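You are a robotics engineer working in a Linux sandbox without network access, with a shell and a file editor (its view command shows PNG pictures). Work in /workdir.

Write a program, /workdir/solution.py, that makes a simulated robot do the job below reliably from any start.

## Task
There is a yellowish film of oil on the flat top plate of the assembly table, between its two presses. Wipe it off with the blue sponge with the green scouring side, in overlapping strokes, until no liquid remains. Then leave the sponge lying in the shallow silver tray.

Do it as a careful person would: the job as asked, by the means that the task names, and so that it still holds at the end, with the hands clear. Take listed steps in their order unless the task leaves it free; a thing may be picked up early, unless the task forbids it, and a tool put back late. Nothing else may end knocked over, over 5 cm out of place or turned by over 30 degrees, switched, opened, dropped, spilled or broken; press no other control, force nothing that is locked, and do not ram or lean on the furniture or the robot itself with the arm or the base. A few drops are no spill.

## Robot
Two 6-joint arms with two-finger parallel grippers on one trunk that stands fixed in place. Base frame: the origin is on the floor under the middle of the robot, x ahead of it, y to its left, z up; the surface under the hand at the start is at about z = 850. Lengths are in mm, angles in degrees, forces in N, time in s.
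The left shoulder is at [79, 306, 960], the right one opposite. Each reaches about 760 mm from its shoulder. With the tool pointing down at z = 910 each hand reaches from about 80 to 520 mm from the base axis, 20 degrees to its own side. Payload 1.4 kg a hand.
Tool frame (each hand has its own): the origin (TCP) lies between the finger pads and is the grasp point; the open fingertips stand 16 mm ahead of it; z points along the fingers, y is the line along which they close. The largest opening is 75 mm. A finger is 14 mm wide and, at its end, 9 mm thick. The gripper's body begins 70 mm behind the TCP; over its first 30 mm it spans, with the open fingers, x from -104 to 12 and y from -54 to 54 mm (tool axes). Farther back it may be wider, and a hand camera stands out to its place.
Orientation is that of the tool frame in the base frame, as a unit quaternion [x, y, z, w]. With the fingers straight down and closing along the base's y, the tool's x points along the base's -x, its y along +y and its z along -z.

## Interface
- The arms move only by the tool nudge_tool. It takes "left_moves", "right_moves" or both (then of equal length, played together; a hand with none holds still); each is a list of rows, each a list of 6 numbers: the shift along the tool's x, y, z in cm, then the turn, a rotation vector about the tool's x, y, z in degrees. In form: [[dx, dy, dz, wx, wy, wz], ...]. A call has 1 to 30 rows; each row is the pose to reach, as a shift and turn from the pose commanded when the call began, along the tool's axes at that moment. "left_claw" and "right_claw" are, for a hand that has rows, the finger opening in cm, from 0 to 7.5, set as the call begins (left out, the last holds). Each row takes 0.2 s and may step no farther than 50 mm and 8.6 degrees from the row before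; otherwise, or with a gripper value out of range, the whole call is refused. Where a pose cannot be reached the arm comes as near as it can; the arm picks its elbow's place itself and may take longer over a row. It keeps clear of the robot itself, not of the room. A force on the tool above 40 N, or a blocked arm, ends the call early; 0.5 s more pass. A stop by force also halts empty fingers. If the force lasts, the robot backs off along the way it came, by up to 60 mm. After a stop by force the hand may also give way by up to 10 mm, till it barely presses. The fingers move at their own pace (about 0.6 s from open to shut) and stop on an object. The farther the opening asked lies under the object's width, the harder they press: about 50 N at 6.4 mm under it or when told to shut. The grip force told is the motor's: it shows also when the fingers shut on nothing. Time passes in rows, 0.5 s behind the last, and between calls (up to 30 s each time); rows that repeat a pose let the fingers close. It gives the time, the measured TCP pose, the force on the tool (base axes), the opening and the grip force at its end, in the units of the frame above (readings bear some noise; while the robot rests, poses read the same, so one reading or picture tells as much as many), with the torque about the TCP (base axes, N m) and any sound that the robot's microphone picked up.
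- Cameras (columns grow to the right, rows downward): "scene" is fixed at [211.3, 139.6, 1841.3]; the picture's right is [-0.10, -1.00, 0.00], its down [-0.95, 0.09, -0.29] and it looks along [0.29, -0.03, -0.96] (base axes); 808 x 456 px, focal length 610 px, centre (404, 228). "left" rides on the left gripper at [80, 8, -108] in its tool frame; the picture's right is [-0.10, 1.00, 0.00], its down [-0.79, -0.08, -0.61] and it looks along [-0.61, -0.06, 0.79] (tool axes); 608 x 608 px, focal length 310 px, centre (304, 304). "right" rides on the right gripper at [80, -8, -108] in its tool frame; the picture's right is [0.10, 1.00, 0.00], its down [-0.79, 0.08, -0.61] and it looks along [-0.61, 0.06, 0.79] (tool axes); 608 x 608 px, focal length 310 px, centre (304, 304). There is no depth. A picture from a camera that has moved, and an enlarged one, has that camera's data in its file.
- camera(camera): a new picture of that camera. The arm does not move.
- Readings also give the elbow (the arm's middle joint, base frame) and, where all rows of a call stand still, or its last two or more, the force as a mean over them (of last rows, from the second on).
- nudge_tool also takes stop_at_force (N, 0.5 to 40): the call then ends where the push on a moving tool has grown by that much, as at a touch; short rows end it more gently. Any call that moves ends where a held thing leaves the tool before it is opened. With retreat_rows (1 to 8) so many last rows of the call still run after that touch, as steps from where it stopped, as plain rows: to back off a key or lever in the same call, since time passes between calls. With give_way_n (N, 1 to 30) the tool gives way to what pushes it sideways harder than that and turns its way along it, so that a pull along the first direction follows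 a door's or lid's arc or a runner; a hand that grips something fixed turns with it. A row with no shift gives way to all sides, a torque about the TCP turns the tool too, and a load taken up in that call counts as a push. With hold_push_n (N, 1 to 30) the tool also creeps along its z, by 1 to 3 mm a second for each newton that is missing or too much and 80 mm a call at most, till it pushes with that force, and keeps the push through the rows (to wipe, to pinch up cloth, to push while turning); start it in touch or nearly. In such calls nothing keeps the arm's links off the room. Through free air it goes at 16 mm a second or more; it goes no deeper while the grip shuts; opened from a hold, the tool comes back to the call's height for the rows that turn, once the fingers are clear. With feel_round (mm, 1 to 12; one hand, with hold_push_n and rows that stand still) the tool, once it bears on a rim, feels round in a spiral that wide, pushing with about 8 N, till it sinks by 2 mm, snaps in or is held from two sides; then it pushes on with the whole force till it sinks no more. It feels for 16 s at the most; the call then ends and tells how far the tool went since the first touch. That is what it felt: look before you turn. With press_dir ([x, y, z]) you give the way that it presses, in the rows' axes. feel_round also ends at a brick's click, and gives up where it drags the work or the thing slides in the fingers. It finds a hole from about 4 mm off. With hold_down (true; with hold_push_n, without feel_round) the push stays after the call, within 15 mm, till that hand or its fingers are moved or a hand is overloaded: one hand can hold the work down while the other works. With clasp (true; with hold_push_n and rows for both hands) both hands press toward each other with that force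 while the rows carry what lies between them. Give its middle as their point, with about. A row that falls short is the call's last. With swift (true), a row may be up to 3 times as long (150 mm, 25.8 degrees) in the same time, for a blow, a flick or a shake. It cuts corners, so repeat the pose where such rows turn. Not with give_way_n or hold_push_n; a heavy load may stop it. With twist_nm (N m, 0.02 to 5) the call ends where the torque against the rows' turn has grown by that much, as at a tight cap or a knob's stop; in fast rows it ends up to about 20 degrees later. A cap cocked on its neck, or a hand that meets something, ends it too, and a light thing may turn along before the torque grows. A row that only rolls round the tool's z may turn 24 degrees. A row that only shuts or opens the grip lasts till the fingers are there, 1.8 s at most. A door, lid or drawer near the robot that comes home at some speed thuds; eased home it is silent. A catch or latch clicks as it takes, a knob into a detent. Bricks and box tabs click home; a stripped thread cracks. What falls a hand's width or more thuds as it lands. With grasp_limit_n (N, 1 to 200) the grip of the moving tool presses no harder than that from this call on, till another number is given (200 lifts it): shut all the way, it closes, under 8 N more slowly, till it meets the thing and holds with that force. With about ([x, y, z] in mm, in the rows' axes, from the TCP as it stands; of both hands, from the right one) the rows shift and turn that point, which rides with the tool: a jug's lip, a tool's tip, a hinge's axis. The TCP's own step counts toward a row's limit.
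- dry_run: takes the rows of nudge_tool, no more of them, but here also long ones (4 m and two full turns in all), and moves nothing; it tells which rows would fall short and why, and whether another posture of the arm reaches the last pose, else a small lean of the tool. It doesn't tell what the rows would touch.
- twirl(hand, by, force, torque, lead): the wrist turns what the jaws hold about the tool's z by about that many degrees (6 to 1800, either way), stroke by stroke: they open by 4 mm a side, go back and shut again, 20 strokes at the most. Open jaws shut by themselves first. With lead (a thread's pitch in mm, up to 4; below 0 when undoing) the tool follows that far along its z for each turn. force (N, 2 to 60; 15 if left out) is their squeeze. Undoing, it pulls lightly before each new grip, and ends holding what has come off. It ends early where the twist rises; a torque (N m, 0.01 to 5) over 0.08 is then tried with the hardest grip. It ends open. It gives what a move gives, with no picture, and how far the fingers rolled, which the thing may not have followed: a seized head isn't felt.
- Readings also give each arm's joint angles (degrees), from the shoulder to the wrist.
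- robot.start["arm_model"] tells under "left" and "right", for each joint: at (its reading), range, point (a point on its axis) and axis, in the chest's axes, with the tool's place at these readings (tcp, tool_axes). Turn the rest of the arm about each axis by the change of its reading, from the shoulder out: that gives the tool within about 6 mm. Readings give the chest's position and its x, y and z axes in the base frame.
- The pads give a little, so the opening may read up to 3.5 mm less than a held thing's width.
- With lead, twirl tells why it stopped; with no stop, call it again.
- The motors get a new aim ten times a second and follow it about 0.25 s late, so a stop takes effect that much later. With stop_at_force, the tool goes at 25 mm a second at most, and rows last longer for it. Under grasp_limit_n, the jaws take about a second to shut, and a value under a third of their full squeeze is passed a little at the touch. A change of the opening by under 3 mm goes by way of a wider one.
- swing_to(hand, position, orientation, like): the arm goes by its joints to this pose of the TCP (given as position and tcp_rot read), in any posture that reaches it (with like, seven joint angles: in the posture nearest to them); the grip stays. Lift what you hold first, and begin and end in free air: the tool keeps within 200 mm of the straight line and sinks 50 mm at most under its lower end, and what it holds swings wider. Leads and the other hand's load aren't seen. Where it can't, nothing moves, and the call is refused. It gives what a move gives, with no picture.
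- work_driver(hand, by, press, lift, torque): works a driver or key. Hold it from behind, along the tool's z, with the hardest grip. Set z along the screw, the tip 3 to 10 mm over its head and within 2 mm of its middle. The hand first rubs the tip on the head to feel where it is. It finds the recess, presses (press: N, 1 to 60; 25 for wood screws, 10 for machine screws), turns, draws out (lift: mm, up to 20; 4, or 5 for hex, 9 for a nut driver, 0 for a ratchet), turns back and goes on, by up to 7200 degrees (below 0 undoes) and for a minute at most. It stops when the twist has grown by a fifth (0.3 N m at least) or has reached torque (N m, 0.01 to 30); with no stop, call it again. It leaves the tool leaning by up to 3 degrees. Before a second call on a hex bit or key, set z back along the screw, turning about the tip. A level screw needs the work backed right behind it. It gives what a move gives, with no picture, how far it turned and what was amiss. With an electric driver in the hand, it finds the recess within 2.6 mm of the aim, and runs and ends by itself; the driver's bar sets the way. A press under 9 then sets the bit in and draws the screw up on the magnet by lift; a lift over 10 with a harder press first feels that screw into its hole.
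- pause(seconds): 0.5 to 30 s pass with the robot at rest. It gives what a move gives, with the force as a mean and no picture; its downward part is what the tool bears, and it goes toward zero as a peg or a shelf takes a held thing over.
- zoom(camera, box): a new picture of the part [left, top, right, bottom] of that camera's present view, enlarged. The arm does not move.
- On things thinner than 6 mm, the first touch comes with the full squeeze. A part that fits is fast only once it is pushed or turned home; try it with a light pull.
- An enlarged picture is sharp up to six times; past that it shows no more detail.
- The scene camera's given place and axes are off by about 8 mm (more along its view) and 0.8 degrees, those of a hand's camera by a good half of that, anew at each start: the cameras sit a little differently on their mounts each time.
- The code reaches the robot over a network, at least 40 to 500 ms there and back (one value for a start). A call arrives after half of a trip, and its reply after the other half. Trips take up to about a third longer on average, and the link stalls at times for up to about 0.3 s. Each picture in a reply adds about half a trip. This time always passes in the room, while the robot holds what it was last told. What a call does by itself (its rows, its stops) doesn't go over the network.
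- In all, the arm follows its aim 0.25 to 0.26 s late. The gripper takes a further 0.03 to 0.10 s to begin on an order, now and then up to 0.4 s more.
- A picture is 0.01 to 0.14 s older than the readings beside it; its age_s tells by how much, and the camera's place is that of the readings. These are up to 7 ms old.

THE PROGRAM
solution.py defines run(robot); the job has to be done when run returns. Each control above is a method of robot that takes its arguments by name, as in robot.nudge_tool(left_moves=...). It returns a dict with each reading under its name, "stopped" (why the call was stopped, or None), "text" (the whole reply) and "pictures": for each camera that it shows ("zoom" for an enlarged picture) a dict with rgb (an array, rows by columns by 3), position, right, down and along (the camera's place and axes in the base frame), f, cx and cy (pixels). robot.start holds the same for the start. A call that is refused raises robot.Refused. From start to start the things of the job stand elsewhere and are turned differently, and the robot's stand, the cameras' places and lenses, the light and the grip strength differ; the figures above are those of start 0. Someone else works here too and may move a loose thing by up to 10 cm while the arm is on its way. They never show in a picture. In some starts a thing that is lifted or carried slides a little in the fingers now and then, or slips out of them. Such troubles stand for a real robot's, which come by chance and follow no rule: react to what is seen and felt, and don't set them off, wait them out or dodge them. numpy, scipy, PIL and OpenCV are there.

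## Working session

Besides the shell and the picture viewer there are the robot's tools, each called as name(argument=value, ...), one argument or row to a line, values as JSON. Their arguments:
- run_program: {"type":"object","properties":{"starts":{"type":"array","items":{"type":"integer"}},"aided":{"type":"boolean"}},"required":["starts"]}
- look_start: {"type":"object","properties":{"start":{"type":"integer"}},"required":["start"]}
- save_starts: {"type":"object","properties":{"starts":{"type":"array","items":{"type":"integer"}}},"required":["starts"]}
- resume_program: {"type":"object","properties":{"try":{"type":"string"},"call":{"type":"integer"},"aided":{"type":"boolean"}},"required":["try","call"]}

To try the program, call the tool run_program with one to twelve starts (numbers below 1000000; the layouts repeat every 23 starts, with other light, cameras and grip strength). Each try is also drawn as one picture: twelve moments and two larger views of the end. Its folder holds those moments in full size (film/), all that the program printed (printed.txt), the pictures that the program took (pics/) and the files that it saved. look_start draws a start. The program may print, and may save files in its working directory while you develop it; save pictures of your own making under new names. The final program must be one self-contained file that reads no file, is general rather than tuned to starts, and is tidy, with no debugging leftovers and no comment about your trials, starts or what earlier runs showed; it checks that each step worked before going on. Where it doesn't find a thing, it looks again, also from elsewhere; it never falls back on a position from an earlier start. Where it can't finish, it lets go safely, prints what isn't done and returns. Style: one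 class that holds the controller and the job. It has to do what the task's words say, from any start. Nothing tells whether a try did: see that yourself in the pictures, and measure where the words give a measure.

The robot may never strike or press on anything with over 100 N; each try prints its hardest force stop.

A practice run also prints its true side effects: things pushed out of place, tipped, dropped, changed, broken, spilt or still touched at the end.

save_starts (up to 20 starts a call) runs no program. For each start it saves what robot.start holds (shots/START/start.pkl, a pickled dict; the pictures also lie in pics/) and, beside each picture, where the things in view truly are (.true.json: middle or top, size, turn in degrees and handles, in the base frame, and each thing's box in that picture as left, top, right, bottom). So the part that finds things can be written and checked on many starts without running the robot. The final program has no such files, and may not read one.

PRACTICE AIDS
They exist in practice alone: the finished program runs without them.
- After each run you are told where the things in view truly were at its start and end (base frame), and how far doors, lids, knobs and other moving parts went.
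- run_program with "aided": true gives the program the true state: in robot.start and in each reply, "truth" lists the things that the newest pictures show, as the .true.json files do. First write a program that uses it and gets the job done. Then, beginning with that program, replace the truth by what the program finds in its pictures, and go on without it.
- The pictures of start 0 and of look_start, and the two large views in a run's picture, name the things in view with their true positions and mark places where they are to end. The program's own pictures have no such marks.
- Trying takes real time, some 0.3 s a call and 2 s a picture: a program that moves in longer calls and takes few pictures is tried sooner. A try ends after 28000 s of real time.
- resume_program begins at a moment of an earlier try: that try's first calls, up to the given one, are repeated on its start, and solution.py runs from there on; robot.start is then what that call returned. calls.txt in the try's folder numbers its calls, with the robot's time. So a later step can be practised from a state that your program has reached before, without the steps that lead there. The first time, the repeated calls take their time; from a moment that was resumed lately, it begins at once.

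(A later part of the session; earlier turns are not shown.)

```bash
cd /workdir/dev; cat parts/c_vis.py
```

```text
# ---------------------------------------------------------------- pictures

def project(picture, points):
    offset = np.asarray(points, float) - picture["position"]
    scale = picture["f"] / np.maximum(offset @ picture["along"], 1.0)
    return np.stack([picture["cx"] + scale * (offset @ picture["right"]),
                     picture["cy"] + scale * (offset @ picture["down"])], -1)


def grid(centre, half, step):
    """A square of points (x, y) about a centre; rows run along x."""
    line = np.arange(-half, half + step / 2, step)
    return np.stack(np.meshgrid(centre[0] + line, centre[1] + line, indexing="ij"), -1)


def top_view(picture, image, cells, z):
    """An image taken by this camera, laid out on the cells of a level plane."""
    pixels = project(picture, np.dstack([cells, np.full(cells.shape[:2], z)])) - 0.5
    return cv2.remap(image.astype(np.float32), pixels.astype(np.float32), None, cv2.INTER_LINEAR)


def grey_view(picture, cells, z):
    return np.log(top_view(picture, picture["rgb"], cells, z).mean(-1) + 30)


def edge_field(picture, cells, z, faint):
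    """Edges in a level plane: their strength, turned by twice the direction of their normal."""
    grey, step = grey_view(picture, cells, z), cells[1, 0, 0] - cells[0, 0, 0]
    slope = (cv2.Scharr(grey, -1, 0, 1) + 1j * cv2.Scharr(grey, -1, 1, 0)) / (32 * step)
    seen = cv2.erode(top_view(picture, picture["seen"], cells, z), np.ones((5, 5))) > 0.99
    return ndimage.gaussian_filter(slope ** 2 / (np.abs(slope) ** 2 + faint ** 2) * seen, 1.0)


def dot_field(picture, cells, z):
    """Places in a level plane that are darker than all of a ring round them."""
    grey = ndimage.gaussian_filter(grey_view(picture, cells, z), 1.0)
    ring = np.abs(np.linalg.norm(grid((0, 0), 4, 1), axis=-1) - 4) < 0.4
    depth = np.maximum(cv2.erode(grey, ring.astype(np.uint8)) - grey, 0)
    return ndimage.gaussian_filter(ndimage.maximum_filter(np.tanh(depth / 0.08), 3), 1.0)


def correlate(field, cells, points, weights, yaw):
    """How well a pattern of weighted points, turned by yaw, fits the field about each cell."""
    step = cells[1, 0, 0] - cells[0, 0, 0]
    size = fft.next_fast_len(len(field))
    pattern = np.zeros((size, size), np.complex64)
    np.add.at(pattern, tuple(np.round(turn(points, yaw) / step).astype(int).T), weights)
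    product = fft.fft2(field.astype(np.complex64), (size, size)) * np.conj(fft.fft2(pattern))
    return fft.ifft2(product).real[:len(field), :len(field)]


def edge_fit(field, cells, outline, yaw):
    points, normals = outline
    return correlate(field, cells, points, np.exp(2j * np.radians(normals + yaw)), yaw) / len(points)


def best_fit(scores_at, cells, centre, reach, yaws):
    """The level frame (x, y, yaw) within reach of a point that scores highest, and its score."""
    best, allowed = (None, -np.inf), np.abs(cells - centre[:2]).max(-1) <= reach
    for yaw in yaws:
        scores = np.where(allowed, scores_at(yaw), -np.inf)
        cell = np.unravel_index(scores.argmax(), scores.shape)
        if scores[cell] > best[1]:
            best = (np.append(cells[cell], yaw), scores[cell])
    return best


def sponge_colours(rgb):
    """Masks of the scouring side's green and of the foam's blue, whatever the light's colour."""
    colour = np.log(cv2.GaussianBlur(rgb.astype(np.float32), (0, 0), 0.8) + 4)
    tint = colour[..., 1:] - colour[..., :1]
    green, blue = np.moveaxis(tint - np.median(tint[::4, ::4], axis=(0, 1)), -1, 0)
    return (green > 0.22) & (green > blue), (blue > 0.36) & (blue >= green)


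def moved_along(picture, distance):
    return {**picture, "position": picture["position"] + distance * picture["along"]}


def find_table(picture):
    """The table's frame, from its edges, presses and bolts; the match's strength; and how far
    along its view the camera has to be moved for the sizes to come out right."""
    middle, cells = np.array([350.0, 0.0]), grid((700, 0), 690, 3)
    tops = [np.reshape(top, (2, 2)) for top in PRESS_TOPS + PRESS_TOPS[::4]]
    outlines = [rectangle(np.ptp(top, axis=1) / 2, 4, top.mean(1) - middle) for top in tops]
    presses = [np.concatenate(part) for part in zip(*outlines)]
    front = [(0, y) for y in np.arange(-400, TABLE_LEFT_EDGE, 4)]
    left = [(x, TABLE_LEFT_EDGE) for x in np.arange(0, 400, 4)]
    plate = (np.array(front + left) - middle, np.repeat([0, 90], [len(front), len(left)]))

    def match(distance, yaws):
        moved = moved_along(picture, distance)
        high, low = (edge_field(moved, cells, z, 0.01) for z in (PRESS_TOP_Z, TABLE_Z))
        dots = dot_field(moved, cells, PRESS_TOP_Z)
        frame, score = best_fit(
            lambda yaw: (edge_fit(high, cells, presses, yaw) + edge_fit(low, cells, plate, yaw) / 4
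                         + correlate(dots, cells, PRESS_BOLTS - middle, 0.025, yaw)),
            cells, (700, 0), 280, yaws)
        return np.append(from_frame(frame, -middle), frame[2]), score, distance

    frame, _, rough = max((match(distance, np.arange(-6, 6.1, 1.5))
                           for distance in range(-30, 31, 12)), key=lambda found: found[1])
    return max((match(rough + distance, frame[2] + np.arange(-1, 1.1, 0.4))
                for distance in range(-8, 9, 4)), key=lambda found: found[1])


def find_tray(picture, centre, reach):
    """The tray's rough frame within reach of a point, from its edges; with the match's strength."""
    cells, rim = grid(centre, reach + 135, 3), rectangle(TRAY_RIM, 3)
    field = edge_field(picture, cells, (TRAY_RIM_Z + TABLE_Z) / 2, 0.03)
    return best_fit(lambda yaw: edge_fit(field, cells, rim, yaw), cells, centre, reach,
                    np.arange(0, 180, 3.0))


def refine_tray(picture, tray):
    """The tray's frame, from the bright line along its rim in an enlarged picture."""
    cells, (rim, _) = grid(tray, 150, 1), rectangle(TRAY_RIM, 1)
    lines = cv2.morphologyEx(grey_view(picture, cells, TRAY_RIM_Z), cv2.MORPH_TOPHAT, np.ones((5, 5)))
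    lines *= top_view(picture, picture["seen"], cells, TRAY_RIM_Z)
    field = ndimage.gaussian_filter(np.tanh(lines / 0.4), 1.0)
    return best_fit(lambda yaw: correlate(field, cells, rim, 1 / len(rim), yaw), cells, tray, 9,
                    tray[2] + np.arange(-4, 4.1, 0.5))[0]


def find_sponge(picture, centre, reach, step, yaws, middle_z):
    """The sponge's frame within reach of a point, from its top; with the share of it seen."""
    cells, z = grid(centre, reach + 70, step), middle_z + SPONGE[2] - 2
    green = top_view(picture, sponge_colours(picture["rgb"])[0], cells, z)
    field = green - (1 - green) * np.maximum(top_view(picture, picture["seen"], cells, z), 0.1)
    face = grid((0, 0), 48, step / 2).reshape(-1, 2)
    core = np.stack([SPONGE_CORNER - SPONGE[:2], SPONGE[:2] - SPONGE_CORNER], -1).reshape(1, 4)
    face = face[box_distance(face, core) <= SPONGE_CORNER]
    return best_fit(lambda yaw: correlate(field, cells, face, 1 / len(face), yaw), cells, centre,
                    reach, yaws)


def find_oil(picture, cells, bare, least):
    """The cells of bare table that are yellower than the table round them, and not in shadow."""
    colour = cv2.GaussianBlur(top_view(picture, picture["rgb"], cells, TABLE_Z), (0, 0), 1)
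    colour = np.log(colour + 10)
    nearest = ndimage.distance_transform_edt(~bare, return_distances=False, return_indices=True)

    def excess(values, zero, scale):
        levels = np.clip(zero + scale * values[tuple(nearest)], 0, 255).astype(np.uint8)
        return values - (cv2.medianBlur(levels, 81).astype(float) - zero) / scale

    yellow = excess(colour @ [0.3, 0.7, -1.0], 100, 300)
    shade = shortfall(excess(colour[..., 1], -420, 120), -0.08)
    return bare & (yellow - 0.5 * shade > least), yellow


def find_fingertips(picture, hand):
    """The pixels of the two open fingertips in a hand's picture, and the weaker match."""
    grey = np.log(picture["rgb"].astype(np.float32).mean(-1) + 10)
    grey = cv2.resize(grey[:, ::-1] if hand == "left" else grey, None, fx=2, fy=2)
    reach, rows, tips, strengths = 48, np.arange(2, 37, 2.0), [], []
    for apex, outline in FINGERTIP_OUTLINES:
        def window(point):
            column, row = np.round(2 * (apex + point)).astype(int)
            return grey[row - reach:row + reach + 1, column - reach:column + reach + 1]

        outline = np.array(outline)
        probes = [((0, 0), (0, -1.5))] * 5 + [
            ((np.interp(row, outline[:, 0], outline[:, edge]), row), (outward, 0))
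            for row in rows for edge, outward in ((1, -1.5), (2, 1.5))]
        scores = np.mean([np.tanh((window(point + normal) - window(point - normal)) / 0.4)
                          for point, normal in np.array(probes)], 0)
        scores = cv2.GaussianBlur(scores, (0, 0), 1.5)
        cell = np.unravel_index(scores.argmax(), scores.shape)
        column, row = apex + (np.array(cell[::-1]) - reach) / 2 + 0.25
        tips.append((grey.shape[1] / 2 - column if hand == "left" else column, row))
        strengths.append(scores.max())
    return np.array(tips), min(strengths)


def sight_line(picture, pixel):
    line = (picture["f"] * picture["along"] + (pixel[0] - picture["cx"]) * picture["right"]
            + (pixel[1] - picture["cy"]) * picture["down"])
    return line / np.linalg.norm(line)


def outside_hull(pixels, corners):
    """How far pixels lie outside the convex hull of some corners; negative inside."""
    hull = corners[cv2.convexHull(corners.astype(np.float32), returnPoints=False)[:, 0]]
    normals = turn(np.roll(hull, -1, 0) - hull, -90)
    normals /= np.linalg.norm(normals, axis=1, keepdims=True) + 1e-9
    return (pixels @ normals.T - dot(hull, normals)).max(1)


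def fit_sponge(picture, centre, axes, pinch=0.0):
    """The sponge's middle and axes, fitted to its outlines in a hand's picture from a guess."""
    green, blue = sponge_colours(picture["rgb"])
    count, labels, stats, middles = cv2.connectedComponentsWithStats(green.astype(np.uint8))
    expected = project(picture, centre + SPONGE[2] * axes[:, 2])
    merit = stats[:, cv2.CC_STAT_AREA] / (1 + np.sum(((middles - expected) / 120) ** 2, axis=1))
    if count < 2 or merit[1:].max() < 250:
        return None
    best = 1 + merit[1:].argmax()
    top = labels == best
    joined = cv2.morphologyEx((top | blue).astype(np.uint8), cv2.MORPH_CLOSE, np.ones((3, 3)))
    labels = cv2.connectedComponents(joined)[1]
    outlines = []
    for mask in (top, labels == np.bincount(labels[top]).argmax()):
        contours = cv2.findContours(mask.astype(np.uint8), cv2.RETR_EXTERNAL,
                                    cv2.CHAIN_APPROX_NONE)[0]
        contour = max(contours, key=len)[:, 0] + 0.5
        outlines.append(contour[::max(1, len(contour) // 150)])
    slabs = (sponge_slab(SPONGE_GREEN_FROM, pinch), sponge_slab(-SPONGE[2], pinch))

    def turned(change):
        return axes @ Rotation.from_rotvec(change[3:], degrees=True).as_matrix()

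    def misfit(change):
        return np.concatenate([
            outside_hull(outline, project(picture, slab @ turned(change).T + centre + change[:3]))
            for slab, outline in zip(slabs, outlines)]) + 0.5

    fit = least_squares(misfit, np.zeros(6), loss="soft_l1", f_scale=2.0, max_nfev=60)
    fit = least_squares(misfit, fit.x, loss="cauchy", f_scale=0.7, max_nfev=60)
    if np.median(np.abs(fit.fun)) > 0.5 + 0.005 * np.ptp(outlines[1], axis=0).max() + 4 * pinch:
        return None
    return centre + fit.x[:3], turned(fit.x)
```

```bash
cd /workdir/dev; sed -n 1,400p parts/d_cls.py
```

```text
class Wiper:
    """The controller and the job. A step that fails raises an error, and is tried anew."""

    def __init__(self, robot):
        self.robot, self.reading = robot, robot.start
        self.random = np.random.default_rng(0)
        self.scene, self.scene_error = robot.start["pictures"]["scene"], 0.0
        self.command = {hand: self.read_tool(hand) for hand in HANDS}
        self.sag = {hand: np.zeros(6) for hand in HANDS}
        self.lag = {hand: JOINT_LAG.copy() for hand in HANDS}
        self.last_way = {hand: np.zeros(6) for hand in HANDS}
        self.offset = {hand: np.zeros(6) for hand in HANDS}
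        self.shift, self.sights = np.zeros(3), []
        self.jaws = {hand: JAWS_OPEN for hand in HANDS}
        self.camera_place = {hand: self.calibrate_camera(hand) for hand in HANDS}
        self.registered, self.parked, self.at_sponge = set(), set(), set()
        self.table = self.tray = self.sponge = None
        self.grip = None  # the held sponge's middle and axes in the tool's frame
        self.oil = np.empty((0, 2))
        self.clean = self.stored = False

    # ------------------------------------------------------------ arm control

    def read_tool(self, hand):
        return (np.array(self.reading[hand + "_position"]),
                Rotation.from_quat(self.reading[hand + "_tcp_rot"]).as_matrix())

    def read_joints(self, hand):
        return solve_arm(hand, *self.read_tool(hand))[0]

    def pose(self, hand):
        position, axes = place_tool(hand, self.read_joints(hand) + self.offset[hand])
        return tool_pose(position + self.shift, axes)

    def joints_for(self, hand, poses):
        return solve_arm(hand, poses[..., :3] - self.shift, tool_axes(poses))[0] - self.offset[hand]

    def send(self, hand, joints, jaws=None):
        """Commands a list of joint angles, as rows of tool poses. An elbow that is nearly
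        straight is moved slowly, or the hand would dip."""
        joints = np.vstack([solve_arm(hand, *self.command[hand])[0],
                            np.clip(joints, JOINT_LOW - JOINT_SPARE, JOINT_HIGH + JOINT_SPARE)])
        steps, shifts = np.abs(np.diff(joints, axis=0)), np.diff(place_tool(hand, joints)[0], axis=0)
        elbow_pace = np.interp((joints[1:, 2] + joints[:-1, 2]) / 2, (34, 50, 70), (0.3, 1.2, 8))
        splits = 1 + np.max([np.linalg.norm(shifts, axis=1) / 40, steps.sum(1) / 8,
                             steps[:, 2] / elbow_pace], 0).astype(int)
        joints = np.vstack([np.linspace(start, end, count + 1)[1:]
                            for start, end, count in zip(joints, joints[1:], splits)])
        options = {}
        if jaws is not None:
            self.jaws[hand], options = jaws, {hand + "_claw": jaws / 10}
        if jaws == JAWS_HOLD:
            options = {hand + "_claw": 0.0, "grasp_limit_n": GRIP_FORCE}
        self.parked.discard(hand)
        for part in np.array_split(joints, 1 + len(joints) // 29):
            positions, axes = place_tool(hand, np.vstack([part, part[-1]]))
            origin, frame = self.command[hand]
            rows = np.hstack([(positions - origin) @ frame / 10,
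                              Rotation.from_matrix(frame.T @ axes).as_rotvec(degrees=True)])
            self.reading = self.robot.nudge_tool(**{hand + "_moves": rows.tolist()}, **options)
            self.command[hand], options = (positions[-1], axes[-1]), {}
            if self.reading["stopped"]:
                self.command[hand] = self.read_tool(hand)
                raise InterruptedError(f"the {hand} arm was stopped: {self.reading['stopped']}")
            if "out of reach" in self.reading["text"]:
                lead = self.sag[hand] + self.last_way[hand] * self.lag[hand]
                self.command[hand] = place_tool(hand, self.read_joints(hand) + lead)
                raise RuntimeError(f"the {hand} arm fell short")

    def follow(self, hand, poses, step, press=(0.0, 0.0), jaws=None):
        """Moves along straight lines through poses, leading each soft joint by its friction and
        by what it yields to a downward press (N, at the beginning and at the end)."""
        poses = np.vstack([self.pose(hand), poses])
        legs = np.diff(poses, axis=0)
        counts = np.maximum(np.linalg.norm(legs[:, :3], axis=1) / step,
                            np.linalg.norm(legs[:, 3:], axis=1) / (step / 4))
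        counts = np.maximum(np.ceil(counts), 1 + np.ceil(np.ptp(press))).astype(int)
        path = np.vstack([poses[0]] + [np.linspace(start, end, count + 1)[1:]
                                       for start, end, count in zip(poses, poses[1:], counts)])
        joints = self.joints_for(hand, path)
        way, turning_point, leads = self.last_way[hand], joints[0], []
        for angles in joints[1:]:
            moves = np.abs(angles - turning_point) > 0.1
            way = np.where(moves, np.sign(angles - turning_point), way)
            turning_point = np.where(moves, angles, turning_point)
            leads.append(self.sag[hand] + way * self.lag[hand])
        self.last_way[hand], joints = way, joints[1:]
        heights = place_tool(hand, joints)[0][:, 2]
        levers = np.stack([place_tool(hand, joints + change)[0][:, 2] - heights
                           for change in np.eye(6)], -1) * 180 / np.pi
        forces = np.linspace(*press, len(joints) + 1)[1:, None]
        self.send(hand, joints + leads - forces * levers / JOINT_STIFFNESS, jaws)

    def settle(self, hand, pose, tolerance):
        """Corrects the arm, in free air, until it reads the pose; learns its sag and friction."""
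        goal = np.clip(self.joints_for(hand, pose), JOINT_LOW, JOINT_HIGH)
        for attempt in range(6):
            way, angles = self.last_way[hand], self.read_joints(hand)
            aim = solve_arm(hand, *self.command[hand])[0]
            surprise = np.clip(aim - angles - self.sag[hand] - way * self.lag[hand], -1, 1)
            friction = surprise * np.interp(angles[2], (45, 65), (0, 0.5))
            self.sag[hand] = np.clip(self.sag[hand] + surprise - friction, -2, 2)
            self.lag[hand] = np.clip(self.lag[hand] + way * friction, 0, 3 * JOINT_LAG)
            miss = np.linalg.norm(place_tool(hand, goal)[0] - self.read_tool(hand)[0])
            if attempt == 5 or (miss < tolerance and np.abs(goal - angles).max() < tolerance / 2):
                break
            off = np.abs(goal - angles) > tolerance * np.array([1, 1, 1, 2, 2, 4]) / 20
            way = self.last_way[hand] = np.where(off, np.sign(goal - angles), way)
            self.send(hand, [np.where(off, goal + self.sag[hand] + way * self.lag[hand], aim)])
        if miss > tolerance + 10:
            raise RuntimeError(f"the {hand} hand did not get where it was sent")

    def go(self, hand, pose, step, tolerance, jaws=None):
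        self.follow(hand, pose, step, jaws=jaws)
        self.settle(hand, pose, tolerance)

    def set_jaws(self, hand, jaws):
        self.send(hand, [solve_arm(hand, *self.command[hand])[0]] * 3, jaws)

    def holds(self, hand):
        return self.reading[hand + "_opening"] > 25 and self.reading[hand + "_grip_force"] > 0.8

    # ------------------------------------------------------------ planning

    def minimise(self, cost, low, high, count=400, rounds=8):
        """The cheapest point between two bounds and its cost, by a narrowing random search."""
        low, high = np.array(low, float), np.array(high, float)
        points = np.vstack([(low + high) / 2, self.random.uniform(low, high, (4 * count, len(low)))])
        for level in range(rounds):
            costs = cost(points)
            best = points[np.argsort(costs)[:count // 12]]
            noise = self.random.normal(0, 0.14 * 0.65 ** level, (count, len(low))) * (high - low)
            points = np.vstack([best, np.clip(self.random.choice(best, count) + noise, low, high)])
        return best[0], costs.min()

    def balls(self, hand, poses, jaws):
        centres, radii = arm_balls(hand, poses[..., :3] - self.shift, tool_axes(poses), jaws)
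        return centres + self.shift, radii

    def robot_room(self, hand, poses, centres, radii):
        """The least room that an arm's balls leave to the rest of the robot and to joint limits."""
        other, = set(HANDS) - {hand}
        around, sizes = self.balls(other, self.pose(other), self.jaws[other])
        box = np.stack([(around.T - sizes).min(1), (around.T + sizes).max(1)], -1).ravel()
        joints = self.joints_for(hand, poses)
        shoulder, elbow = solve_arm(hand, poses[..., :3] - self.shift, tool_axes(poses))[1][:2]
        count = 2 * len(FINGER_BALLS) + len(BODY_BALLS)
        tool = centres[..., :count, :] - self.shift
        own = np.minimum(segment_distance(tool, shoulder, elbow) - UPPER_ARM_RADIUS,
                         box_distance(tool, [TRUNK]))
        rooms = (box_distance(centres, [box]) - radii, own - radii[:count] + TIGHT,
                 TIGHT + 4 * np.minimum(joints - JOINT_LOW - 1, JOINT_HIGH - joints))
        return np.min([room.min(-1) for room in rooms], 0)

    def room(self, hand, poses, jaws, height=None, grip=None):
        """The least room that poses leave: to the presses, the table, the tray and the robot.
        With a height, all of the hand and its load has to stay that far up."""
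        centres, radii = self.balls(hand, poses, jaws)
        rooms = [self.robot_room(hand, poses, centres, radii)[..., None]]
        if grip is not None:
            corners = rectangle(SPONGE[:2], 50)[0]
            corners = np.c_[corners, np.full(len(corners), -SPONGE_REST)] @ grip[1].T + grip[0]
            load = carry_points(poses[..., :3], tool_axes(poses), corners)
            centres, radii = np.concatenate([centres, load], -2), np.append(radii, 0 * corners[:, 0])
        local = into_frame(self.table, centres)
        rooms.append(box_distance(local, FIXTURES) - radii)
        above = np.hypot(shortfall(local[..., 0], 0), local[..., 2] - TABLE_Z)
        above = np.where(local[..., 2] > TABLE_Z, above, local[..., 2] - TABLE_Z) - radii
        rooms.append(above[..., 2:] if height is None else above + ROOMY - height)
        if self.tray is not None:
            tray = [(-TRAY_RIM[0], TRAY_RIM[0], -TRAY_RIM[1], TRAY_RIM[1], TABLE_Z, TRAY_RIM_Z)]
            camera = slice(2 * len(FINGER_BALLS), 2 * len(FINGER_BALLS) + 2)
            rooms.append(box_distance(into_frame(self.tray, centres[..., camera, :]), tray)
                         - radii[camera] + TIGHT)
        return np.min([room.min(-1) for room in rooms], 0)

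    def hiding(self, hand, poses, targets):
        """How much an arm at these poses, with its load, is in the way of the scene camera's view
        of some points of the table."""
        camera = self.scene_camera()
        centres, radii = self.balls(hand, poses, self.jaws[hand])
        if self.grip is not None:
            sponge = carry_points(poses[:, :3], tool_axes(poses), self.grip[0][None])
            centres, radii = np.hstack([centres, sponge]), np.append(radii, 50)
        pixels = project(camera, np.c_[targets, np.full(len(targets), TABLE_Z)])
        scale = camera["f"] / ((centres - camera["position"]) @ camera["along"])
        apart = np.linalg.norm(project(camera, centres)[:, :, None] - pixels, axis=-1)
        return shortfall((apart / scale[..., None] - radii[:, None]).min(1), 35).mean(1)

    def travel(self, hand, goal, tolerance=4.0, jaws=None):
        """Goes to a pose round the presses; a held sponge stays low and over the table."""
        start, holding = self.pose(hand), self.grip is not None
        height = CARRY_HEIGHT if holding else FREE_HEIGHT
        wanted = ROOMY if hand in self.registered else 2 * ROOMY
        spread = np.array([110, 110, 20, 35, 12, 12] if holding else [150, 150, 70, 45, 15, 25])
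        parts, widest = np.linspace(0, 1, 9)[1:, None], max(abs(start[1]), WIDEST)

        def route(detours):
            ends = np.zeros((len(detours), 1, 6))
            poses = np.linspace(start, goal, 4) + np.hstack([ends, detours.reshape(-1, 2, 6), ends])
            poses[:, 1:3, :2] = np.clip(poses[:, 1:3, :2], (NEAREST, -widest), (np.inf, widest))
            legs = np.diff(poses, axis=1)
            return poses[:, :-1, None] + parts * legs[:, :, None], effort(legs)

        def cost(detours):
            samples, lengths = route(detours)
            room = self.room(hand, samples, self.jaws[hand], height + ROOMY - wanted, self.grip)
            trouble = (shortfall(room, wanted) / 5) ** 2
            if holding:
                trouble += (shortfall(into_frame(self.table, samples[..., :2])[..., 0], 15) / 5) ** 2
            return dot(lengths, 1 + trouble.mean(-1))

        least = min(self.room(hand, np.array([start, goal]), self.jaws[hand]).min() - 4, TIGHT)
        for scale in (1.0, 1.5, 2.0):
            detour, limits = np.zeros(12), scale * np.tile(spread, 2)
            if scale > 1 or cost(detour[None])[0] > 1.3 * effort(goal - start):
                detour = self.minimise(cost, -limits, limits, 72, 10)[0]
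            samples = route(detour[None])[0][0]
            if self.room(hand, samples, self.jaws[hand]).min() > least:
                self.follow(hand, samples[:, -1], STEADY if holding else FAST, jaws=jaws)
                self.settle(hand, goal, tolerance)
                return
        raise RuntimeError(f"there is no free way for the {hand} hand")

    def work_area(self):
        return from_frame(self.table, grid((240, 0), 200, 50).reshape(-1, 2))

    def park(self, hand):
        """Takes an empty hand off the table and out of the scene camera's view of it."""
        here = self.pose(hand)

        def poses(points):
            return np.insert(points, 4, 0, axis=-1) * [1, SIDE[hand], 1, SIDE[hand], 1, 1]

        def cost(points):
            room = self.room(hand, poses(points), JAWS_OPEN, FREE_HEIGHT - 2 * ROOMY)
            return (shortfall(room, 3 * ROOMY) + 20 * self.hiding(hand, poses(points), self.work_area())
                    + 0.02 * effort(poses(points) - here) + 0.1 * (points[:, 0] - points[:, 1]))

        best = self.minimise(cost, (NEAREST, 120, 925, -70, 0), (340, WIDEST, 1000, 40, 30), 96, 7)[0]
        self.travel(hand, poses(best), 15.0)
        position, axes = self.command[hand]
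        self.reading = self.robot.swing_to(
            hand=hand, position=position.tolist(), like=self.reading[hand + "_joint angles"],
            orientation=Rotation.from_matrix(axes).as_quat().tolist())
        self.parked.add(hand)

    def sponge_z(self, sponge):
        in_tray = tray_gap(self.tray, sponge) < -2
        return SPONGE_REST + np.where(in_tray, TRAY_FLOOR_Z, TABLE_Z)

    def grasp_room(self, hand, sponges):
        """The room for grasping sponges (x, y, heading) along their heading."""
        z = self.sponge_z(sponges)
        poses = np.stack([beside(sponges, z, offset) for offset in (GRIP, HOVER)], -2)
        return self.room(hand, poses, JAWS_OPEN).min(-1)

    def free_floor(self, sponges):
        """How far sponges (x, y, yaw) lie from the presses' feet, the tray and the table's edge."""
        outline = into_frame(self.table, from_frame(sponges[..., None, :], sponge_outline()))
        feet = FIXTURES[FIXTURES[:, 4] == TABLE_Z, :4]
        return np.min([box_distance(outline, feet).min(-1), outline[..., 0].min(-1) + 10,
                       tray_gap(self.tray, sponges)], 0)

    def plan_place(self, hand, grip):
        """The tool's poses over the tray and for letting go, and what they cost."""
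        visible = self.visible(self.scene_camera(), ())

        def plan(points):
            lying = np.c_[from_frame(self.tray, points[:, :2]), points[:, 2]]
            axes, gap = attitude(points[:, 2:5]), points[:, 5]
            lowest = np.abs(axes[:, 2, :2]) @ (SPONGE[:2] - 3)
            middle = np.c_[lying[:, :2], TRAY_FLOOR_Z + lowest + gap] + SPONGE_REST * axes[..., 2]
            tool = axes @ grip[1].T
            down = tool_pose(middle - tool @ grip[0], tool)
            outward = down[:, :2] - ARM_BASE[:2] * (1, SIDE[hand])
            way = np.c_[-0.25 * outward / np.linalg.norm(outward, axis=1)[:, None], 1 + 0 * gap]
            over = down.copy()
            over[:, :3] += way * (TABLE_Z + CARRY_HEIGHT - TRAY_FLOOR_Z - gap)[:, None]
            return lying, np.stack([over, down], 1)

        def cost(points):
            lying, poses = plan(points)
            margin, room = tray_margin(self.tray, lying), self.room(hand, poses, JAWS_RELEASE).min(1)
            top = from_frame(lying[:, None], np.c_[sponge_outline()[::5], [TRAY_RIM_Z + 16] * 4])
            hidden = 1 - self.look_up(visible, project(self.scene_camera(), top)).mean(1)
            return (0.3 * shortfall(margin, 22) + shortfall(margin, 11) + 2 * shortfall(margin, 4)
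                    + 0.3 * shortfall(room, ROOMY) + shortfall(room, 14) + 4 * shortfall(room, TIGHT)
                    + 0.25 * np.linalg.norm(points[:, 3:5], axis=1) + 0.5 * points[:, 5] + 5 * hidden)

        limits = np.array([75, 30, 90, 22, 15])
        best, price = self.minimise(cost, (*-limits, 0), (*limits, 12), 600, 11)
        return plan(best[None])[1][0], price

    def plan_drag(self, hand, goal_cost):
        """Where to press on the sponge's top, where to draw it to, and what that costs."""
        z, parts = self.sponge_z(self.sponge), np.linspace(0, 1, 4)[:, None]

        def plan(points):
            sponges, tilt = self.sponge + parts * points[:, None, :3], TOOL_TILT + points[:, 6:]
            pressed = np.concatenate([from_frame(sponges, points[:, None, 3:5]),
                                      points[:, None, 5:6] + sponges[..., 2:] - self.sponge[2]], -1)
            return sponges, np.concatenate([beside(pressed[:, :1], z, HOVER, tilt),
                                            beside(pressed, z, UP * PRESS_HEIGHT, tilt)], 1)

        def cost(points):
            sponges, poses = plan(points)
            room = self.room(hand, poses, JAWS_PRESS).min(1)
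            tips = points[:, None, 3:5] + turn([(6, 20), (6, -20)], points[:, 5:6] - self.sponge[2])
            on_top = (SPONGE[:2] - np.abs(tips)).min((1, 2))
            pull = points[:, :2] / (np.linalg.norm(points[:, :2], axis=1)[:, None] + 1)
            lean = SPONGE_TIPPING * turn(pull[:, None], -sponges[..., 2])
            bearing = np.maximum(tips.min(1)[:, None] + lean, -tips.max(1)[:, None] - lean)
            upright = (SPONGE[:2] - bearing).min((1, 2))
            return (0.5 * shortfall(room, 1.3 * ROOMY) + 3 * shortfall(room, 14)
                    + 2 * shortfall(on_top, 10) + 3 * shortfall(upright, 10)
                    + 0.08 * np.linalg.norm(points[:, 3:5], axis=1) + 0.1 * np.abs(points[:, 6])
                    + 0.03 * np.linalg.norm(points[:, :3] * [1, 1, 2], axis=1) + goal_cost(sponges))

        limits = np.array([170, 170, 75, 34, 20, 110, 10])
        best, price = self.minimise(cost, -limits, limits, 360, 12)
        return plan(best[None])[1][0], price

    def plan_strokes(self, hand):
        """A zigzag of overlapping sideways strokes over all oil seen, as poses of the tool."""
        middle, best = (self.oil.min(0) + self.oil.max(0)) / 2, (np.inf, None)
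        shares = np.linspace(1, 0, 21)
        for heading in np.arange(-60.0, 61.0, 5.0):
            spread = turn(self.oil - middle, -heading)
            low, high = spread.min(0) - (-10, 48), spread.max(0) + (-10, 48)
            lanes = np.linspace(low[0], high[0], max(3, 1 + int(np.ceil((high[0] - low[0]) / 24))))
            ends = np.array([(lane, side) for index, lane in enumerate(lanes)
                             for side in (low[1], high[1])[::1 - 2 * (index % 2)]])
            places = middle + turn(ends[:, None] * shares[:, None], heading)
            sponges = np.dstack([places, np.full(places.shape[:2], heading)])
            poses = self.holding_poses(sponges, 0.0)
            room = self.room(hand, poses, JAWS_HOLD)
            trouble = (shortfall(self.free_floor(sponges), 7) + shortfall(room, 15)
                       + 0.05 * shortfall(room, ROOMY) + 12 * (1 - shares))
            price = trouble.min(1).sum() + 0.03 * abs(heading - self.pose(hand)[3])
            if price < best[0]:
                best = (price, poses[np.arange(len(ends)), trouble.argmin(1)])
        return best[1]

    def holding_poses(self, sponges, height):
        """The tool's poses that hold the sponge level at (x, y, heading), this far up."""
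        tool = attitude(sponges[..., 2:] * [1, 0, 0]) @ self.grip[1].T
        middle = np.concatenate([sponges[..., :2], 0 * sponges[..., 2:]], -1)
        return tool_pose(middle + UP * (TABLE_Z + SPONGE_REST + height) - tool @ self.grip[0], tool)

    # ------------------------------------------------------------ looking

    def in_tool_frame(self, hand, picture):
        position, axes = self.read_tool(hand)
        return {**picture, "position": (picture["position"] - position) @ axes,
                **{name: picture[name] @ axes for name in ("right", "down", "along")}}

    def calibrate_camera(self, hand):
        """The hand camera's place on the tool, from where it sees the open fingertips."""
        picture = self.in_tool_frame(hand, self.robot.start["pictures"][hand])
        pixels, strength = find_fingertips(picture, hand)
        lines = [sight_line(picture, pixel) for pixel in pixels]
        across = [np.eye(3) - np.outer(line, line) for line in lines]
        tips = [FINGERTIP * [1, side * SIDE[hand], 1] for side in (1, -1)]
        place = np.linalg.solve(sum(across), sum(a @ tip for a, tip in zip(across, tips)))
        trusted = strength > 0.3 and np.linalg.norm(place - picture["position"]) < 16
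        return place if trusted else picture["position"]

    def hand_picture(self, hand):
        """A new picture of a hand's camera, with the camera's data in the tool's frame."""
        picture = self.robot.camera(camera=hand)["pictures"][hand]
        return {**self.in_tool_frame(hand, picture), "position": self.camera_place[hand]}

    def scene_camera(self):
        return moved_along(self.scene, self.scene_error)

    def visible(self, picture, hands):
        """The part of a picture in which neither presses nor these arms hide the table."""
        mask = np.ones(picture["rgb"].shape[:2], np.float32)
        for box in FIXTURES if self.table is not None else ():
            corners = np.stack(np.meshgrid(*box.reshape(3, 2)), -1).reshape(8, 3)
            corners = from_frame(self.table, corners)
            if ((corners - picture["position"]) @ picture["along"]).min() > 50:
                hull = cv2.convexHull(project(picture, corners).astype(np.int32))
                cv2.fillConvexPoly(mask, hull, 0)
        for hand in hands:
            centres, radii = self.balls(hand, self.pose(hand), self.jaws[hand])
            depths = (centres - picture["position"]) @ picture["along"]
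            for pixel, radius, depth in zip(project(picture, centres), radii + 14, depths):
                cv2.circle(mask, pixel.astype(int).tolist(), int(radius * picture["f"] / depth), 0, -1)
        return mask

    @staticmethod
    def look_up(mask, pixels):
        return ndimage.map_coordinates(mask, [pixels[..., 1], pixels[..., 0]], order=0)

    def scene_picture(self, centre=None, radius=0.0):
        """A new picture of the scene camera; enlarged, if a place on the table is given."""
```

```bash
cd /workdir/dev; sed -n 400,800p parts/d_cls.py; cat dbg.py
```

```text
        """A new picture of the scene camera; enlarged, if a place on the table is given."""
        if centre is None:
            picture = self.robot.camera(camera="scene")["pictures"]["scene"]
        else:
            point, size = np.append(centre[:2], TABLE_Z), np.array(self.scene["rgb"].shape[1::-1])
            half = radius * self.scene["f"] / ((point - self.scene["position"]) @ self.scene["along"])
            half = np.minimum(half * size / size[1], size / 2)
            middle = np.clip(project(self.scene_camera(), point), half, size - half)
            box = np.round(np.append(middle - half, middle + half)).astype(int).tolist()
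            picture = self.robot.zoom(camera="scene", box=box)["pictures"]["zoom"]
        picture = moved_along(picture, self.scene_error)
        return {**picture, "seen": self.visible(picture, HANDS)}

    def views(self):
        """Pictures in which to look for a thing: the scene camera's, then a hand's from above."""
        yield self.scene_picture()
        yield self.scene_picture(from_frame(self.table, (250, 0)), 300)
        if self.grip is not None:
            return
        for x, y, heading in ((10, -20, 0), (10, 20, 45), (170, -10, 10)):
            place = from_frame(self.table, (x, y, TABLE_Z + 130))
            self.travel("right", np.append(place, (heading, 0, 12)))
            picture, pose = self.hand_picture("right"), self.pose("right")
            axes, seen = tool_axes(pose), np.ones(picture["rgb"].shape[:2], np.float32)
            seen[int(picture["cy"]) - 45:] = 0
            self.park("right")
            yield {**picture, **{name: axes @ picture[name] for name in ("right", "down", "along")},
                   "position": pose[:3] + axes @ picture["position"], "seen": seen}

    def locate_table(self):
        for _ in range(2):
            self.scene_error = 0.0
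            picture = self.scene_picture()
            table, score, distance = find_table({**picture, "seen": 0 * picture["seen"] + 1})
            if score > 0.24:
                self.table, self.scene_error = table, distance
                return
        raise RuntimeError("the table was not found")

    def locate_tray(self):
        for picture in self.views():
            tray, score = find_tray(picture, from_frame(self.table, (290, 0)), 260)
            if score > 0.33:
                self.tray = refine_tray(self.scene_picture(tray, 150), tray)
                return
        raise RuntimeError("the tray was not found")

    def tray_moved(self):
        """Tells whether the tray, of which an arm may hide a part, is seen at another place."""
        tray, score = find_tray(self.scene_picture(), self.tray, 120)
        return score > 0.18 and not same_place(tray, self.tray, 10)

    def locate_sponge(self):
        """Finds the sponge, and tells whether it still lies where it was last seen."""
        for picture in self.views():
            sponge, share = find_sponge(picture, from_frame(self.table, (270, 0)), 330, 3,
                                        np.arange(0, 180, 6.0), TABLE_Z + SPONGE_REST)
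            if share > 0.15:
                break
        else:
            raise RuntimeError("the sponge was not found")
        closer, share = find_sponge(self.scene_picture(sponge, 85), sponge, 14, 1,
                                    sponge[2] + np.arange(-12, 12.1, 1), self.sponge_z(sponge))
        before, self.sponge = self.sponge, closer if share > 0.15 else sponge
        return before is not None and same_place(self.sponge, before, 5)

    def oil_in(self, picture, least, smallest):
        """Patches of oil between the presses, as lists of points, the plainest first."""
        cells = grid(from_frame(self.table, (200, 0)), 220, 2)
        local = into_frame(self.table, cells)
        sponge = np.any(sponge_colours(picture["rgb"]), 0)
        covered = (top_view(picture, picture["seen"] * ~sponge, cells, TABLE_Z) < 0.99)
        bare = (~ndimage.binary_dilation(covered, iterations=4) & (local[..., 0] > 6)
                & (np.abs(local[..., 1]) < 200)
                & (np.abs(into_frame(self.tray, cells)) > TRAY_RIM + 10).any(-1))
        if not bare.any():
            return []
        oil, yellow = find_oil(picture, cells, bare, least)
        labels, count = ndimage.label(oil)
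        patches = [labels == label for label in range(1, count + 1)]
        patches = sorted((patch for patch in patches if 4 * patch.sum() >= smallest),
                         key=lambda patch: -yellow[patch].sum())
        return [cells[patch] for patch in patches]

    def locate_oil(self):
        for picture in self.views():
            patches = self.oil_in(picture, 0.06, 500)
            if patches:
                self.oil = np.vstack([self.oil, patches[0]])
                return

    def sight(self, hand):
        """A hand's look at the lying sponge, beside what the scene camera has seen of it."""
        pose, joints = self.pose(hand), self.read_joints(hand)
        middle = np.append(self.sponge[:2], self.sponge_z(self.sponge))
        lying, tool = attitude([self.sponge[2], 0, 0]), tool_axes(pose)
        seen = fit_sponge(self.hand_picture(hand), (middle - pose[:3]) @ tool, tool.T @ lying)
        if seen is None:
            raise RuntimeError(f"the {hand} hand does not see the sponge where it lay")
        return {"hand": hand, "joints": joints, "seen": seen, "middle": middle, "lying": lying,
                "flat": tray_gap(self.tray, self.sponge) > 0}

    def accept(self, sight, most_shift, most_turn):
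        """Fits the joints' offsets and the scene's shift anew, with most weight on this look."""
        hand = sight["hand"]
        moved, turned = map(np.linalg.norm, sight_error(sight, self.offset[hand], self.shift))
        if moved > most_shift or turned > most_turn:
            self.registered.discard(hand)
            self.sights = [old for old in self.sights if old["hand"] != hand]
            raise RuntimeError("the sponge is not where it lay")
        self.sights = [old for old in self.sights if old["flat"]] + [sight]
        doubts = np.concatenate([JOINT_DOUBT, JOINT_DOUBT, SCENE_DOUBT])

        def unpack(values):
            return dict(zip(HANDS, values[:12].reshape(2, 6))), np.append(values[12:], 0)

        def misfit(values):
            (offsets, shift), errors = unpack(values), [values / doubts]
            for each in self.sights:
                place, rotation = sight_error(each, offsets[each["hand"]], shift)
                errors += [place / (0.6 if each is sight else 2.5), rotation / 0.9]
            return np.concatenate(errors)

        self.offset, self.shift = unpack(least_squares(misfit, 0 * doubts).x)
        self.registered.add(hand)

    def register(self, hand):
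        """Ties a hand's readings to the scene, by a look at the sponge from a safe distance."""
        z, wanted = self.sponge_z(self.sponge), HOVER + self.random.uniform((-30, -15, 15), (0, 15, 35))

        def poses(points):
            headings = np.c_[np.tile(self.sponge[:2], (len(points), 1)), points[:, 3]]
            return beside(headings, z, points[:, :3])

        def cost(points):
            room = self.room(hand, poses(points), JAWS_OPEN)
            return shortfall(room, 2 * ROOMY) + 0.05 * np.linalg.norm(points[:, :3] - wanted, axis=1)

        best = self.minimise(cost, (-170, -50, 70, -100), (-40, 50, 95, 100), 200, 6)[0]
        self.travel(hand, poses(best[None])[0], jaws=JAWS_OPEN)
        sight = self.sight(hand)
        self.park(hand)
        if not self.locate_sponge():
            raise RuntimeError("the sponge has been moved")
        self.accept(sight, 60, 14)

    def align(self, hand):
        """Sharpens the registration by a close look, unless the sponge has been moved."""
        self.accept(self.sight(hand), 14, 8)

    def check_grip(self, hand):
        """Measures how the sponge sits between the fingers."""
        pressed_in = np.clip(2 * SPONGE[1] - self.reading[hand + "_opening"], 0, 20)
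        seen = fit_sponge(self.hand_picture(hand), *self.grip, SPONGE_PINCH * pressed_in)
        if seen is None or not self.holds(hand):
            raise RuntimeError("the sponge is not between the fingers")
        self.grip = seen
        middle, axes = self.planned_grip()
        turned = np.degrees(Rotation.from_matrix(axes.T @ seen[1]).magnitude())
        if np.linalg.norm(seen[0] - middle) > 16 or turned > 14:
            raise RuntimeError("the sponge has slid in the fingers")

    # ------------------------------------------------------------ the job

    @staticmethod
    def planned_grip():
        axes = tool_axes(beside((0, 0, 0), 0, GRIP)).T
        return -axes @ GRIP, axes

    def drag(self, goal_cost):
        """Draws the lying sponge to a better place, with the fingertips on its top."""
        plans = {hand: self.plan_drag(hand, goal_cost) for hand in HANDS}
        hand = min(HANDS, key=lambda hand: plans[hand][1] - 4 * (hand in self.registered))
        if hand not in self.registered:
            self.register(hand)
            plans[hand] = self.plan_drag(hand, goal_cost)
        poses = plans[hand][0]
        if self.room(hand, poses, JAWS_PRESS).min() < TIGHT / 2:
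            raise RuntimeError("the sponge is out of reach")
        self.travel(hand, poses[0], jaws=JAWS_PRESS)
        self.align(hand)
        self.at_sponge.add(hand)
        self.go(hand, poses[1] + 16 * RISE, STEADY, 2.5)
        self.follow(hand, poses[1], 2 * CREEP)
        self.follow(hand, poses[1], SLOW, (0, DRAG_FORCE))
        self.follow(hand, poses[2:], SLOW, (DRAG_FORCE, DRAG_FORCE))
        self.follow(hand, poses[-1], SLOW, (DRAG_FORCE, 0))
        self.let_go(hand)

    def drag_within_reach(self, hand):
        def goal_cost(sponges):
            ends = sponges[:, -1]
            room = np.maximum(self.grasp_room(hand, ends), self.grasp_room(hand, ends + (0, 0, 180)))
            floor = np.maximum(self.free_floor(sponges), tray_margin(self.tray, sponges))
            oil = self.oil[::8]
            to_oil = box_distance(into_frame(ends[:, None], np.tile(oil, (len(ends), 1, 1))),
                                  [np.stack([-SPONGE[:2], SPONGE[:2]], -1).ravel()])
            return (shortfall(room, 1.6 * ROOMY) + shortfall(floor[:, -1], 20)
                    + shortfall(floor.min(1), np.minimum(floor[:, 0], 8))
                    + 0.3 * shortfall(to_oil.min(1, initial=50), 10))

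        self.drag(goal_cost)

    def drag_into_tray(self):
        def goal_cost(sponges):
            margin = tray_margin(self.tray, sponges[:, -1])
            return 0.5 * shortfall(margin, 18) + 2 * shortfall(margin, 9)

        self.drag(goal_cost)

    def pick(self, hand, sponge):
        z = self.sponge_z(sponge)
        self.travel(hand, beside(sponge, z, HOVER), jaws=JAWS_OPEN)
        self.align(hand)
        self.go(hand, beside(sponge, z, POISED), STEADY, 1.5)
        self.align(hand)
        self.settle(hand, beside(sponge, z, POISED), 1.5)
        self.at_sponge.add(hand)
        self.go(hand, beside(sponge, z, GRIP), SLOW, 2.5)
        self.set_jaws(hand, JAWS_HOLD)
        self.grip = self.planned_grip()

    def clearance(self, hand):
        """How far the held sponge's lowest point is above the table."""
        pose = self.pose(hand)
        corners = sponge_slab(-SPONGE_REST) @ self.grip[1].T + self.grip[0]
        return carry_points(pose[:3], tool_axes(pose), corners)[:, 2].min() - TABLE_Z

    def lift(self, hand):
        rise = CARRY_HEIGHT - self.clearance(hand)
        if rise > 8:
            pose = self.pose(hand)
            self.go(hand, pose + np.append(turn((-0.15 * rise, 0, rise), pose[3]), (0, 0, 0)), SLOW, 5.0)
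        self.check_grip(hand)

    def stroke(self, hand):
        """Wipes over the oil in a zigzag, and back the same way."""
        poses = self.plan_strokes(hand)
        self.travel(hand, poses[0] + CARRY_HEIGHT * RISE)
        self.follow(hand, poses[0], SLOW)
        self.follow(hand, poses[0], SLOW, (0, WIPE_FORCE))
        poses += np.clip(self.pose(hand)[2] - poses[0, 2], -8, 4) * RISE
        self.follow(hand, np.vstack([poses[1:], poses[-2::-1]]), STEADY, (WIPE_FORCE, WIPE_FORCE))
        self.follow(hand, self.pose(hand), SLOW, (WIPE_FORCE, 0))
        self.lift(hand)

    def step_aside(self, hand, targets):
        """Takes the held sponge to where neither it nor the arm hides these points of the table."""
        here = self.pose(hand)

        def plan(points):
            sponges = np.c_[from_frame(self.table, points[:, :2]), points[:, 2]]
            return sponges, self.holding_poses(sponges, CARRY_HEIGHT)

        def cost(points):
            sponges, poses = plan(points)
            return (0.5 * self.hiding(hand, poses, targets) + shortfall(self.free_floor(sponges), 10)
                    + shortfall(self.room(hand, poses, JAWS_HOLD), ROOMY) + 0.01 * effort(poses - here))

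        best = self.minimise(cost, (35, -190, -90), (300, 190, 90), 200, 7)[0]
        self.travel(hand, plan(best[None])[1][0])

    def oil_left(self, least, smallest):
        """Looks closely at the wiped place, and notes oil that is still there."""
        middle = self.oil.mean(0)
        patches = self.oil_in(self.scene_picture(middle, 130), least, smallest)
        left = [patch for patch in patches if np.linalg.norm(patch.mean(0) - middle) < 95]
        self.oil = np.vstack([self.oil] + left)
        return bool(left)

    def wipe(self, hand):
        """Wipes until a clear view shows no oil."""
        if not len(self.oil):
            self.step_aside(hand, self.sponge[None, :2])
            self.locate_oil()
        if not len(self.oil):
            raise RuntimeError("no oil was found")
        for _ in range(4):
            self.stroke(hand)
            self.step_aside(hand, self.oil[::max(1, len(self.oil) // 25)])
            if not self.oil_left(0.035, 24):
                self.clean = True
                return
        raise RuntimeError("oil is still left")

    def place(self, hand):
        """Lays the sponge into the tray; plans anew if it slides or the tray moves on the way."""
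        for wary in (True, True, False, False):
            self.locate_tray()
            grip, ((over, down), _) = self.grip, self.plan_place(hand, self.grip)
            if self.room(hand, down, JAWS_RELEASE) < 0:
                raise RuntimeError(f"the tray is out of the {hand} hand's reach")
            self.travel(hand, over, 2.5)
            self.check_grip(hand)
            if np.linalg.norm(self.grip[0] - grip[0]) < 4 and not (wary and self.tray_moved()):
                break
            self.step_aside(hand, from_frame(self.tray, grid((0, 0), 100, 50).reshape(-1, 2)))
        else:
            raise RuntimeError("the sponge could not be brought over the tray")
        self.go(hand, (over + down) / 2, CREEP, 2.5)
        self.follow(hand, down, CREEP)
        self.let_go(hand)

    def use_sponge(self, hand):
        """Wipes with the held sponge and puts it away; goes on after a stop if it is still held."""
        for _ in range(4):
            try:
                self.lift(hand)
                if not self.clean:
                    self.wipe(hand)
                self.place(hand)
                return
            except InterruptedError as stop:
                print(f"Checking the grip: {stop}.")
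                if self.grip is None:
                    return

    def set_down(self, hand):
        """Lowers a held sponge to the table, or to the tray if it is over that."""
        pose = self.pose(hand)
        axes = tool_axes(pose)
        sponge = np.append(pose[:2] + (axes @ self.grip[0])[:2], angles_of(axes @ self.grip[1])[0])
        astride = tray_gap(self.tray, sponge) < 0 and tray_margin(self.tray, sponge) < 0
        ground = TRAY_RIM_Z if astride else self.sponge_z(sponge) - SPONGE_REST
        self.follow(hand, pose - max(TABLE_Z + self.clearance(hand) - ground, 0) * RISE, 2 * CREEP)

    def let_go(self, hand):
        """Opens the fingers if they hold the sponge, and lifts them clear of it."""
        self.grip = None
        if self.jaws[hand] == JAWS_HOLD:
            self.set_jaws(hand, JAWS_RELEASE)
        pose = self.pose(hand)
        rise = TABLE_Z + SPONGE_REST + HOVER[2] - pose[2]
        if rise > 10:
            self.follow(hand, pose + np.append(turn((-0.3 * rise, 0, rise), pose[3]), (0, 0, 0)), SLOW)
        self.at_sponge.discard(hand)

    def withdraw(self):
        """Leaves both hands empty and out of the way."""
        for hand in sorted(set(HANDS) - self.parked, key=HANDS.index):
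            if hand in self.at_sponge:
                if self.grip is not None and self.holds(hand):
                    self.set_down(hand)
                self.let_go(hand)
            self.park(hand)

    def survey(self):
        """Looks at the table with the hands out of the way."""
        self.stored = False
        if self.table is None:
            self.locate_table()
            self.parked = {hand for hand in HANDS
                           if self.hiding(hand, self.pose(hand)[None], self.work_area()) < 0.2}
        self.withdraw()
        self.locate_tray()
        self.locate_sponge()
        self.stored = tray_margin(self.tray, self.sponge) > 0
        if not len(self.oil):
            self.locate_oil()
        elif self.clean and self.oil_left(0.05, 100):
            self.clean = False

    def advance(self):
        """Does the next part of the job."""
        if self.clean and tray_gap(self.tray, self.sponge) < -10:
            self.drag_into_tray()
            return
        prices = {hand: self.plan_place(hand, self.planned_grip())[1] for hand in HANDS}
        hand = min(HANDS, key=lambda hand: prices[hand] - 5 * (hand == "right"))
        ways = self.sponge + [(0, 0, 0), (0, 0, 180)]
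        if self.grasp_room(hand, ways).max() < 18:
            self.drag_within_reach(hand)
        elif hand not in self.registered:
            self.register(hand)
        else:
            self.pick(hand, ways[self.grasp_room(hand, ways).argmax()])
            self.use_sponge(hand)

    def run(self):
        for last in np.arange(20) >= 17:
            try:
                self.survey()
                if last or (self.clean and self.stored):
                    break
                self.advance()
            except (RuntimeError, InterruptedError, self.robot.Refused) as setback:
                print(f"Trying anew: {setback}.")
        print("The oil is wiped off." if self.clean else "Not done: the oil is not wiped off.")
        print("The sponge lies in the tray." if self.stored
              else "Not done: the sponge does not lie in the tray.")


def run(robot):
    Wiper(robot).run()


import pickle, traceback
np.set_printoptions(precision=1,suppress=True,linewidth=200)
OUT=open('dbg.txt','w'); _print=print
def print(*a):
    _print(*a,file=OUT,flush=True)
    if not str(a[0]).lstrip()[:1].isdigit(): _print(*a)
LOG=[]; TRUTH={}; DEPTH=[0]
def note(r):
    for t in r.get('truth') or []:
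        if t['name']=='sponge':
            C=np.array(t['corners']); e=[C[(i+1)%4]-C[i] for i in range(4)]; v=e[int(np.argmax([np.hypot(*v[:2]) for v in e]))]
            TRUTH['raw']=t; TRUTH['s']=np.r_[t['centre'],np.degrees(np.arctan2(v[1],v[0]))%180,t['top_z']]
        if t['name']=='weighing tray' and 'top' in t: TRUTH['t']=np.r_[t['top'][:2],t['yaw']]
class Spy:
    def __init__(s,r): s.r=r; s.start=r.start; s.Refused=r.Refused; note(r.start)
    def __getattr__(s,n):
        def f(**k):
            r=getattr(s.r,n)(**k); note(r)
            if 'reach' in r['text'] or 'sound' in r['text'] or 'heard' in r['text']: print('   !!',[l for l in r['text'].split('\n') if 'reach' in l or 'sound' in l or 'heard' in l])
            return r
        return f
def trace(name):
    f=getattr(Wiper,name)
    def g(s,*a,**k):
        DEPTH[0]+=1
        try: out=f(s,*a,**k)
        finally: DEPTH[0]-=1
        h=a[0] if a and isinstance(a[0],str) else None; x=''
        if name in('settle','travel','go'): x='want %s err %s room %.0f'%(a[1],s.pose(h)-a[1],s.room(h,s.pose(h),s.jaws[h]))
        if name=='follow': x='err %s press %s F %s true %s'%(s.pose(h)-np.atleast_2d(a[1])[-1],a[3] if len(a)>3 else '',s.reading[h+'_force'],TRUTH.get('s'))
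        if name=='send': x='cmd %s read %s ik %s'%(solve_arm(h,*s.command[h])[0],np.delete(s.reading[h+'_joint angles'],2),s.read_joints(h))
        if name=='sight': x='err %s %s true %s'%(*sight_error(out,s.offset[h],s.shift),TRUTH.get('s'))
        if name=='accept': k=a[0]['hand']; x='off %s shift %s resid %s'%(s.offset[k],s.shift,sight_error(a[0],s.offset[k],s.shift))
        if name=='tray_moved': x='%s %s'%(out,find_tray(LOG[-1][3],s.tray,120))
        if name=='oil_in': x=str([(4*len(p),p.mean(0)) for p in out])+(' view %.2f'%s.look_up(a[0]['seen'],project(a[0],np.c_[s.oil,0*s.oil[:,0]+850])).mean() if len(s.oil) else '')
        if name=='check_grip':
            m,A=s.planned_grip(); p=s.pose(h); T=tool_axes(p)
            x='off %s rot %s grip %s/%s believed %s true %s'%(A.T@(s.grip[0]-m),angles_of(A.T@s.grip[1]),s.reading[h+'_opening'],s.reading[h+'_grip_force'],np.r_[p[:3]+T@s.grip[0],angles_of(T@s.grip[1])],TRUTH.get('s'))
        if name=='locate_sponge': x='%s true %s margin %.1f truemargin %.1f'%(s.sponge,TRUTH.get('s'),tray_margin(s.tray,s.sponge),tray_margin(TRUTH['t'],TRUTH['s'][[0,1,3]]) if len(TRUTH)==3 else np.nan)
        if name=='locate_tray': x='%s true %s'%(s.tray,TRUTH.get('t'))
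        if name=='locate_table': x='%s %s'%(s.table,s.scene_error)
        if name=='locate_oil': x='%d mm2 %s'%(4*len(s.oil),(s.oil.min(0),s.oil.max(0)) if len(s.oil) else '')
        if name=='oil_left': x=str(out)
        if name=='plan_place': x='%s price %.1f'%(out[0][1],out[1])
        if name in('hand_picture','scene_picture'):
            import inspect; LOG.append((inspect.stack()[1].function,h or 'zoom',dict(table=s.table,tray=s.tray,sponge=s.sponge,oil=s.oil,grip=s.grip,pose=s.pose(h) if h else None,time=s.reading['time_s'],read=s.read_tool(h) if h else None,way=s.last_way.get(h),force=s.reading.get(str(h)+'_force')),{**out,'seen':out['seen'].astype(bool)} if 'seen' in out else out,dict(TRUTH))); return out
        print('%5.1f %s%s %s %s'%(s.reading['time_s'],' '*DEPTH[0],name,(h or ' ')[0],x)); return out
    setattr(Wiper,name,g)
for n in 'send travel go follow sight accept oil_in set_down tray_moved check_grip locate_sponge locate_tray locate_table locate_oil oil_left plan_place hand_picture scene_picture register drag pick stroke step_aside place park let_go'.split(): trace(n)
def run(robot):
    try: Wiper(Spy(robot)).run()
    except Exception: print(traceback.format_exc())
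    pickle.dump(LOG,open('log.pkl','wb'))
```

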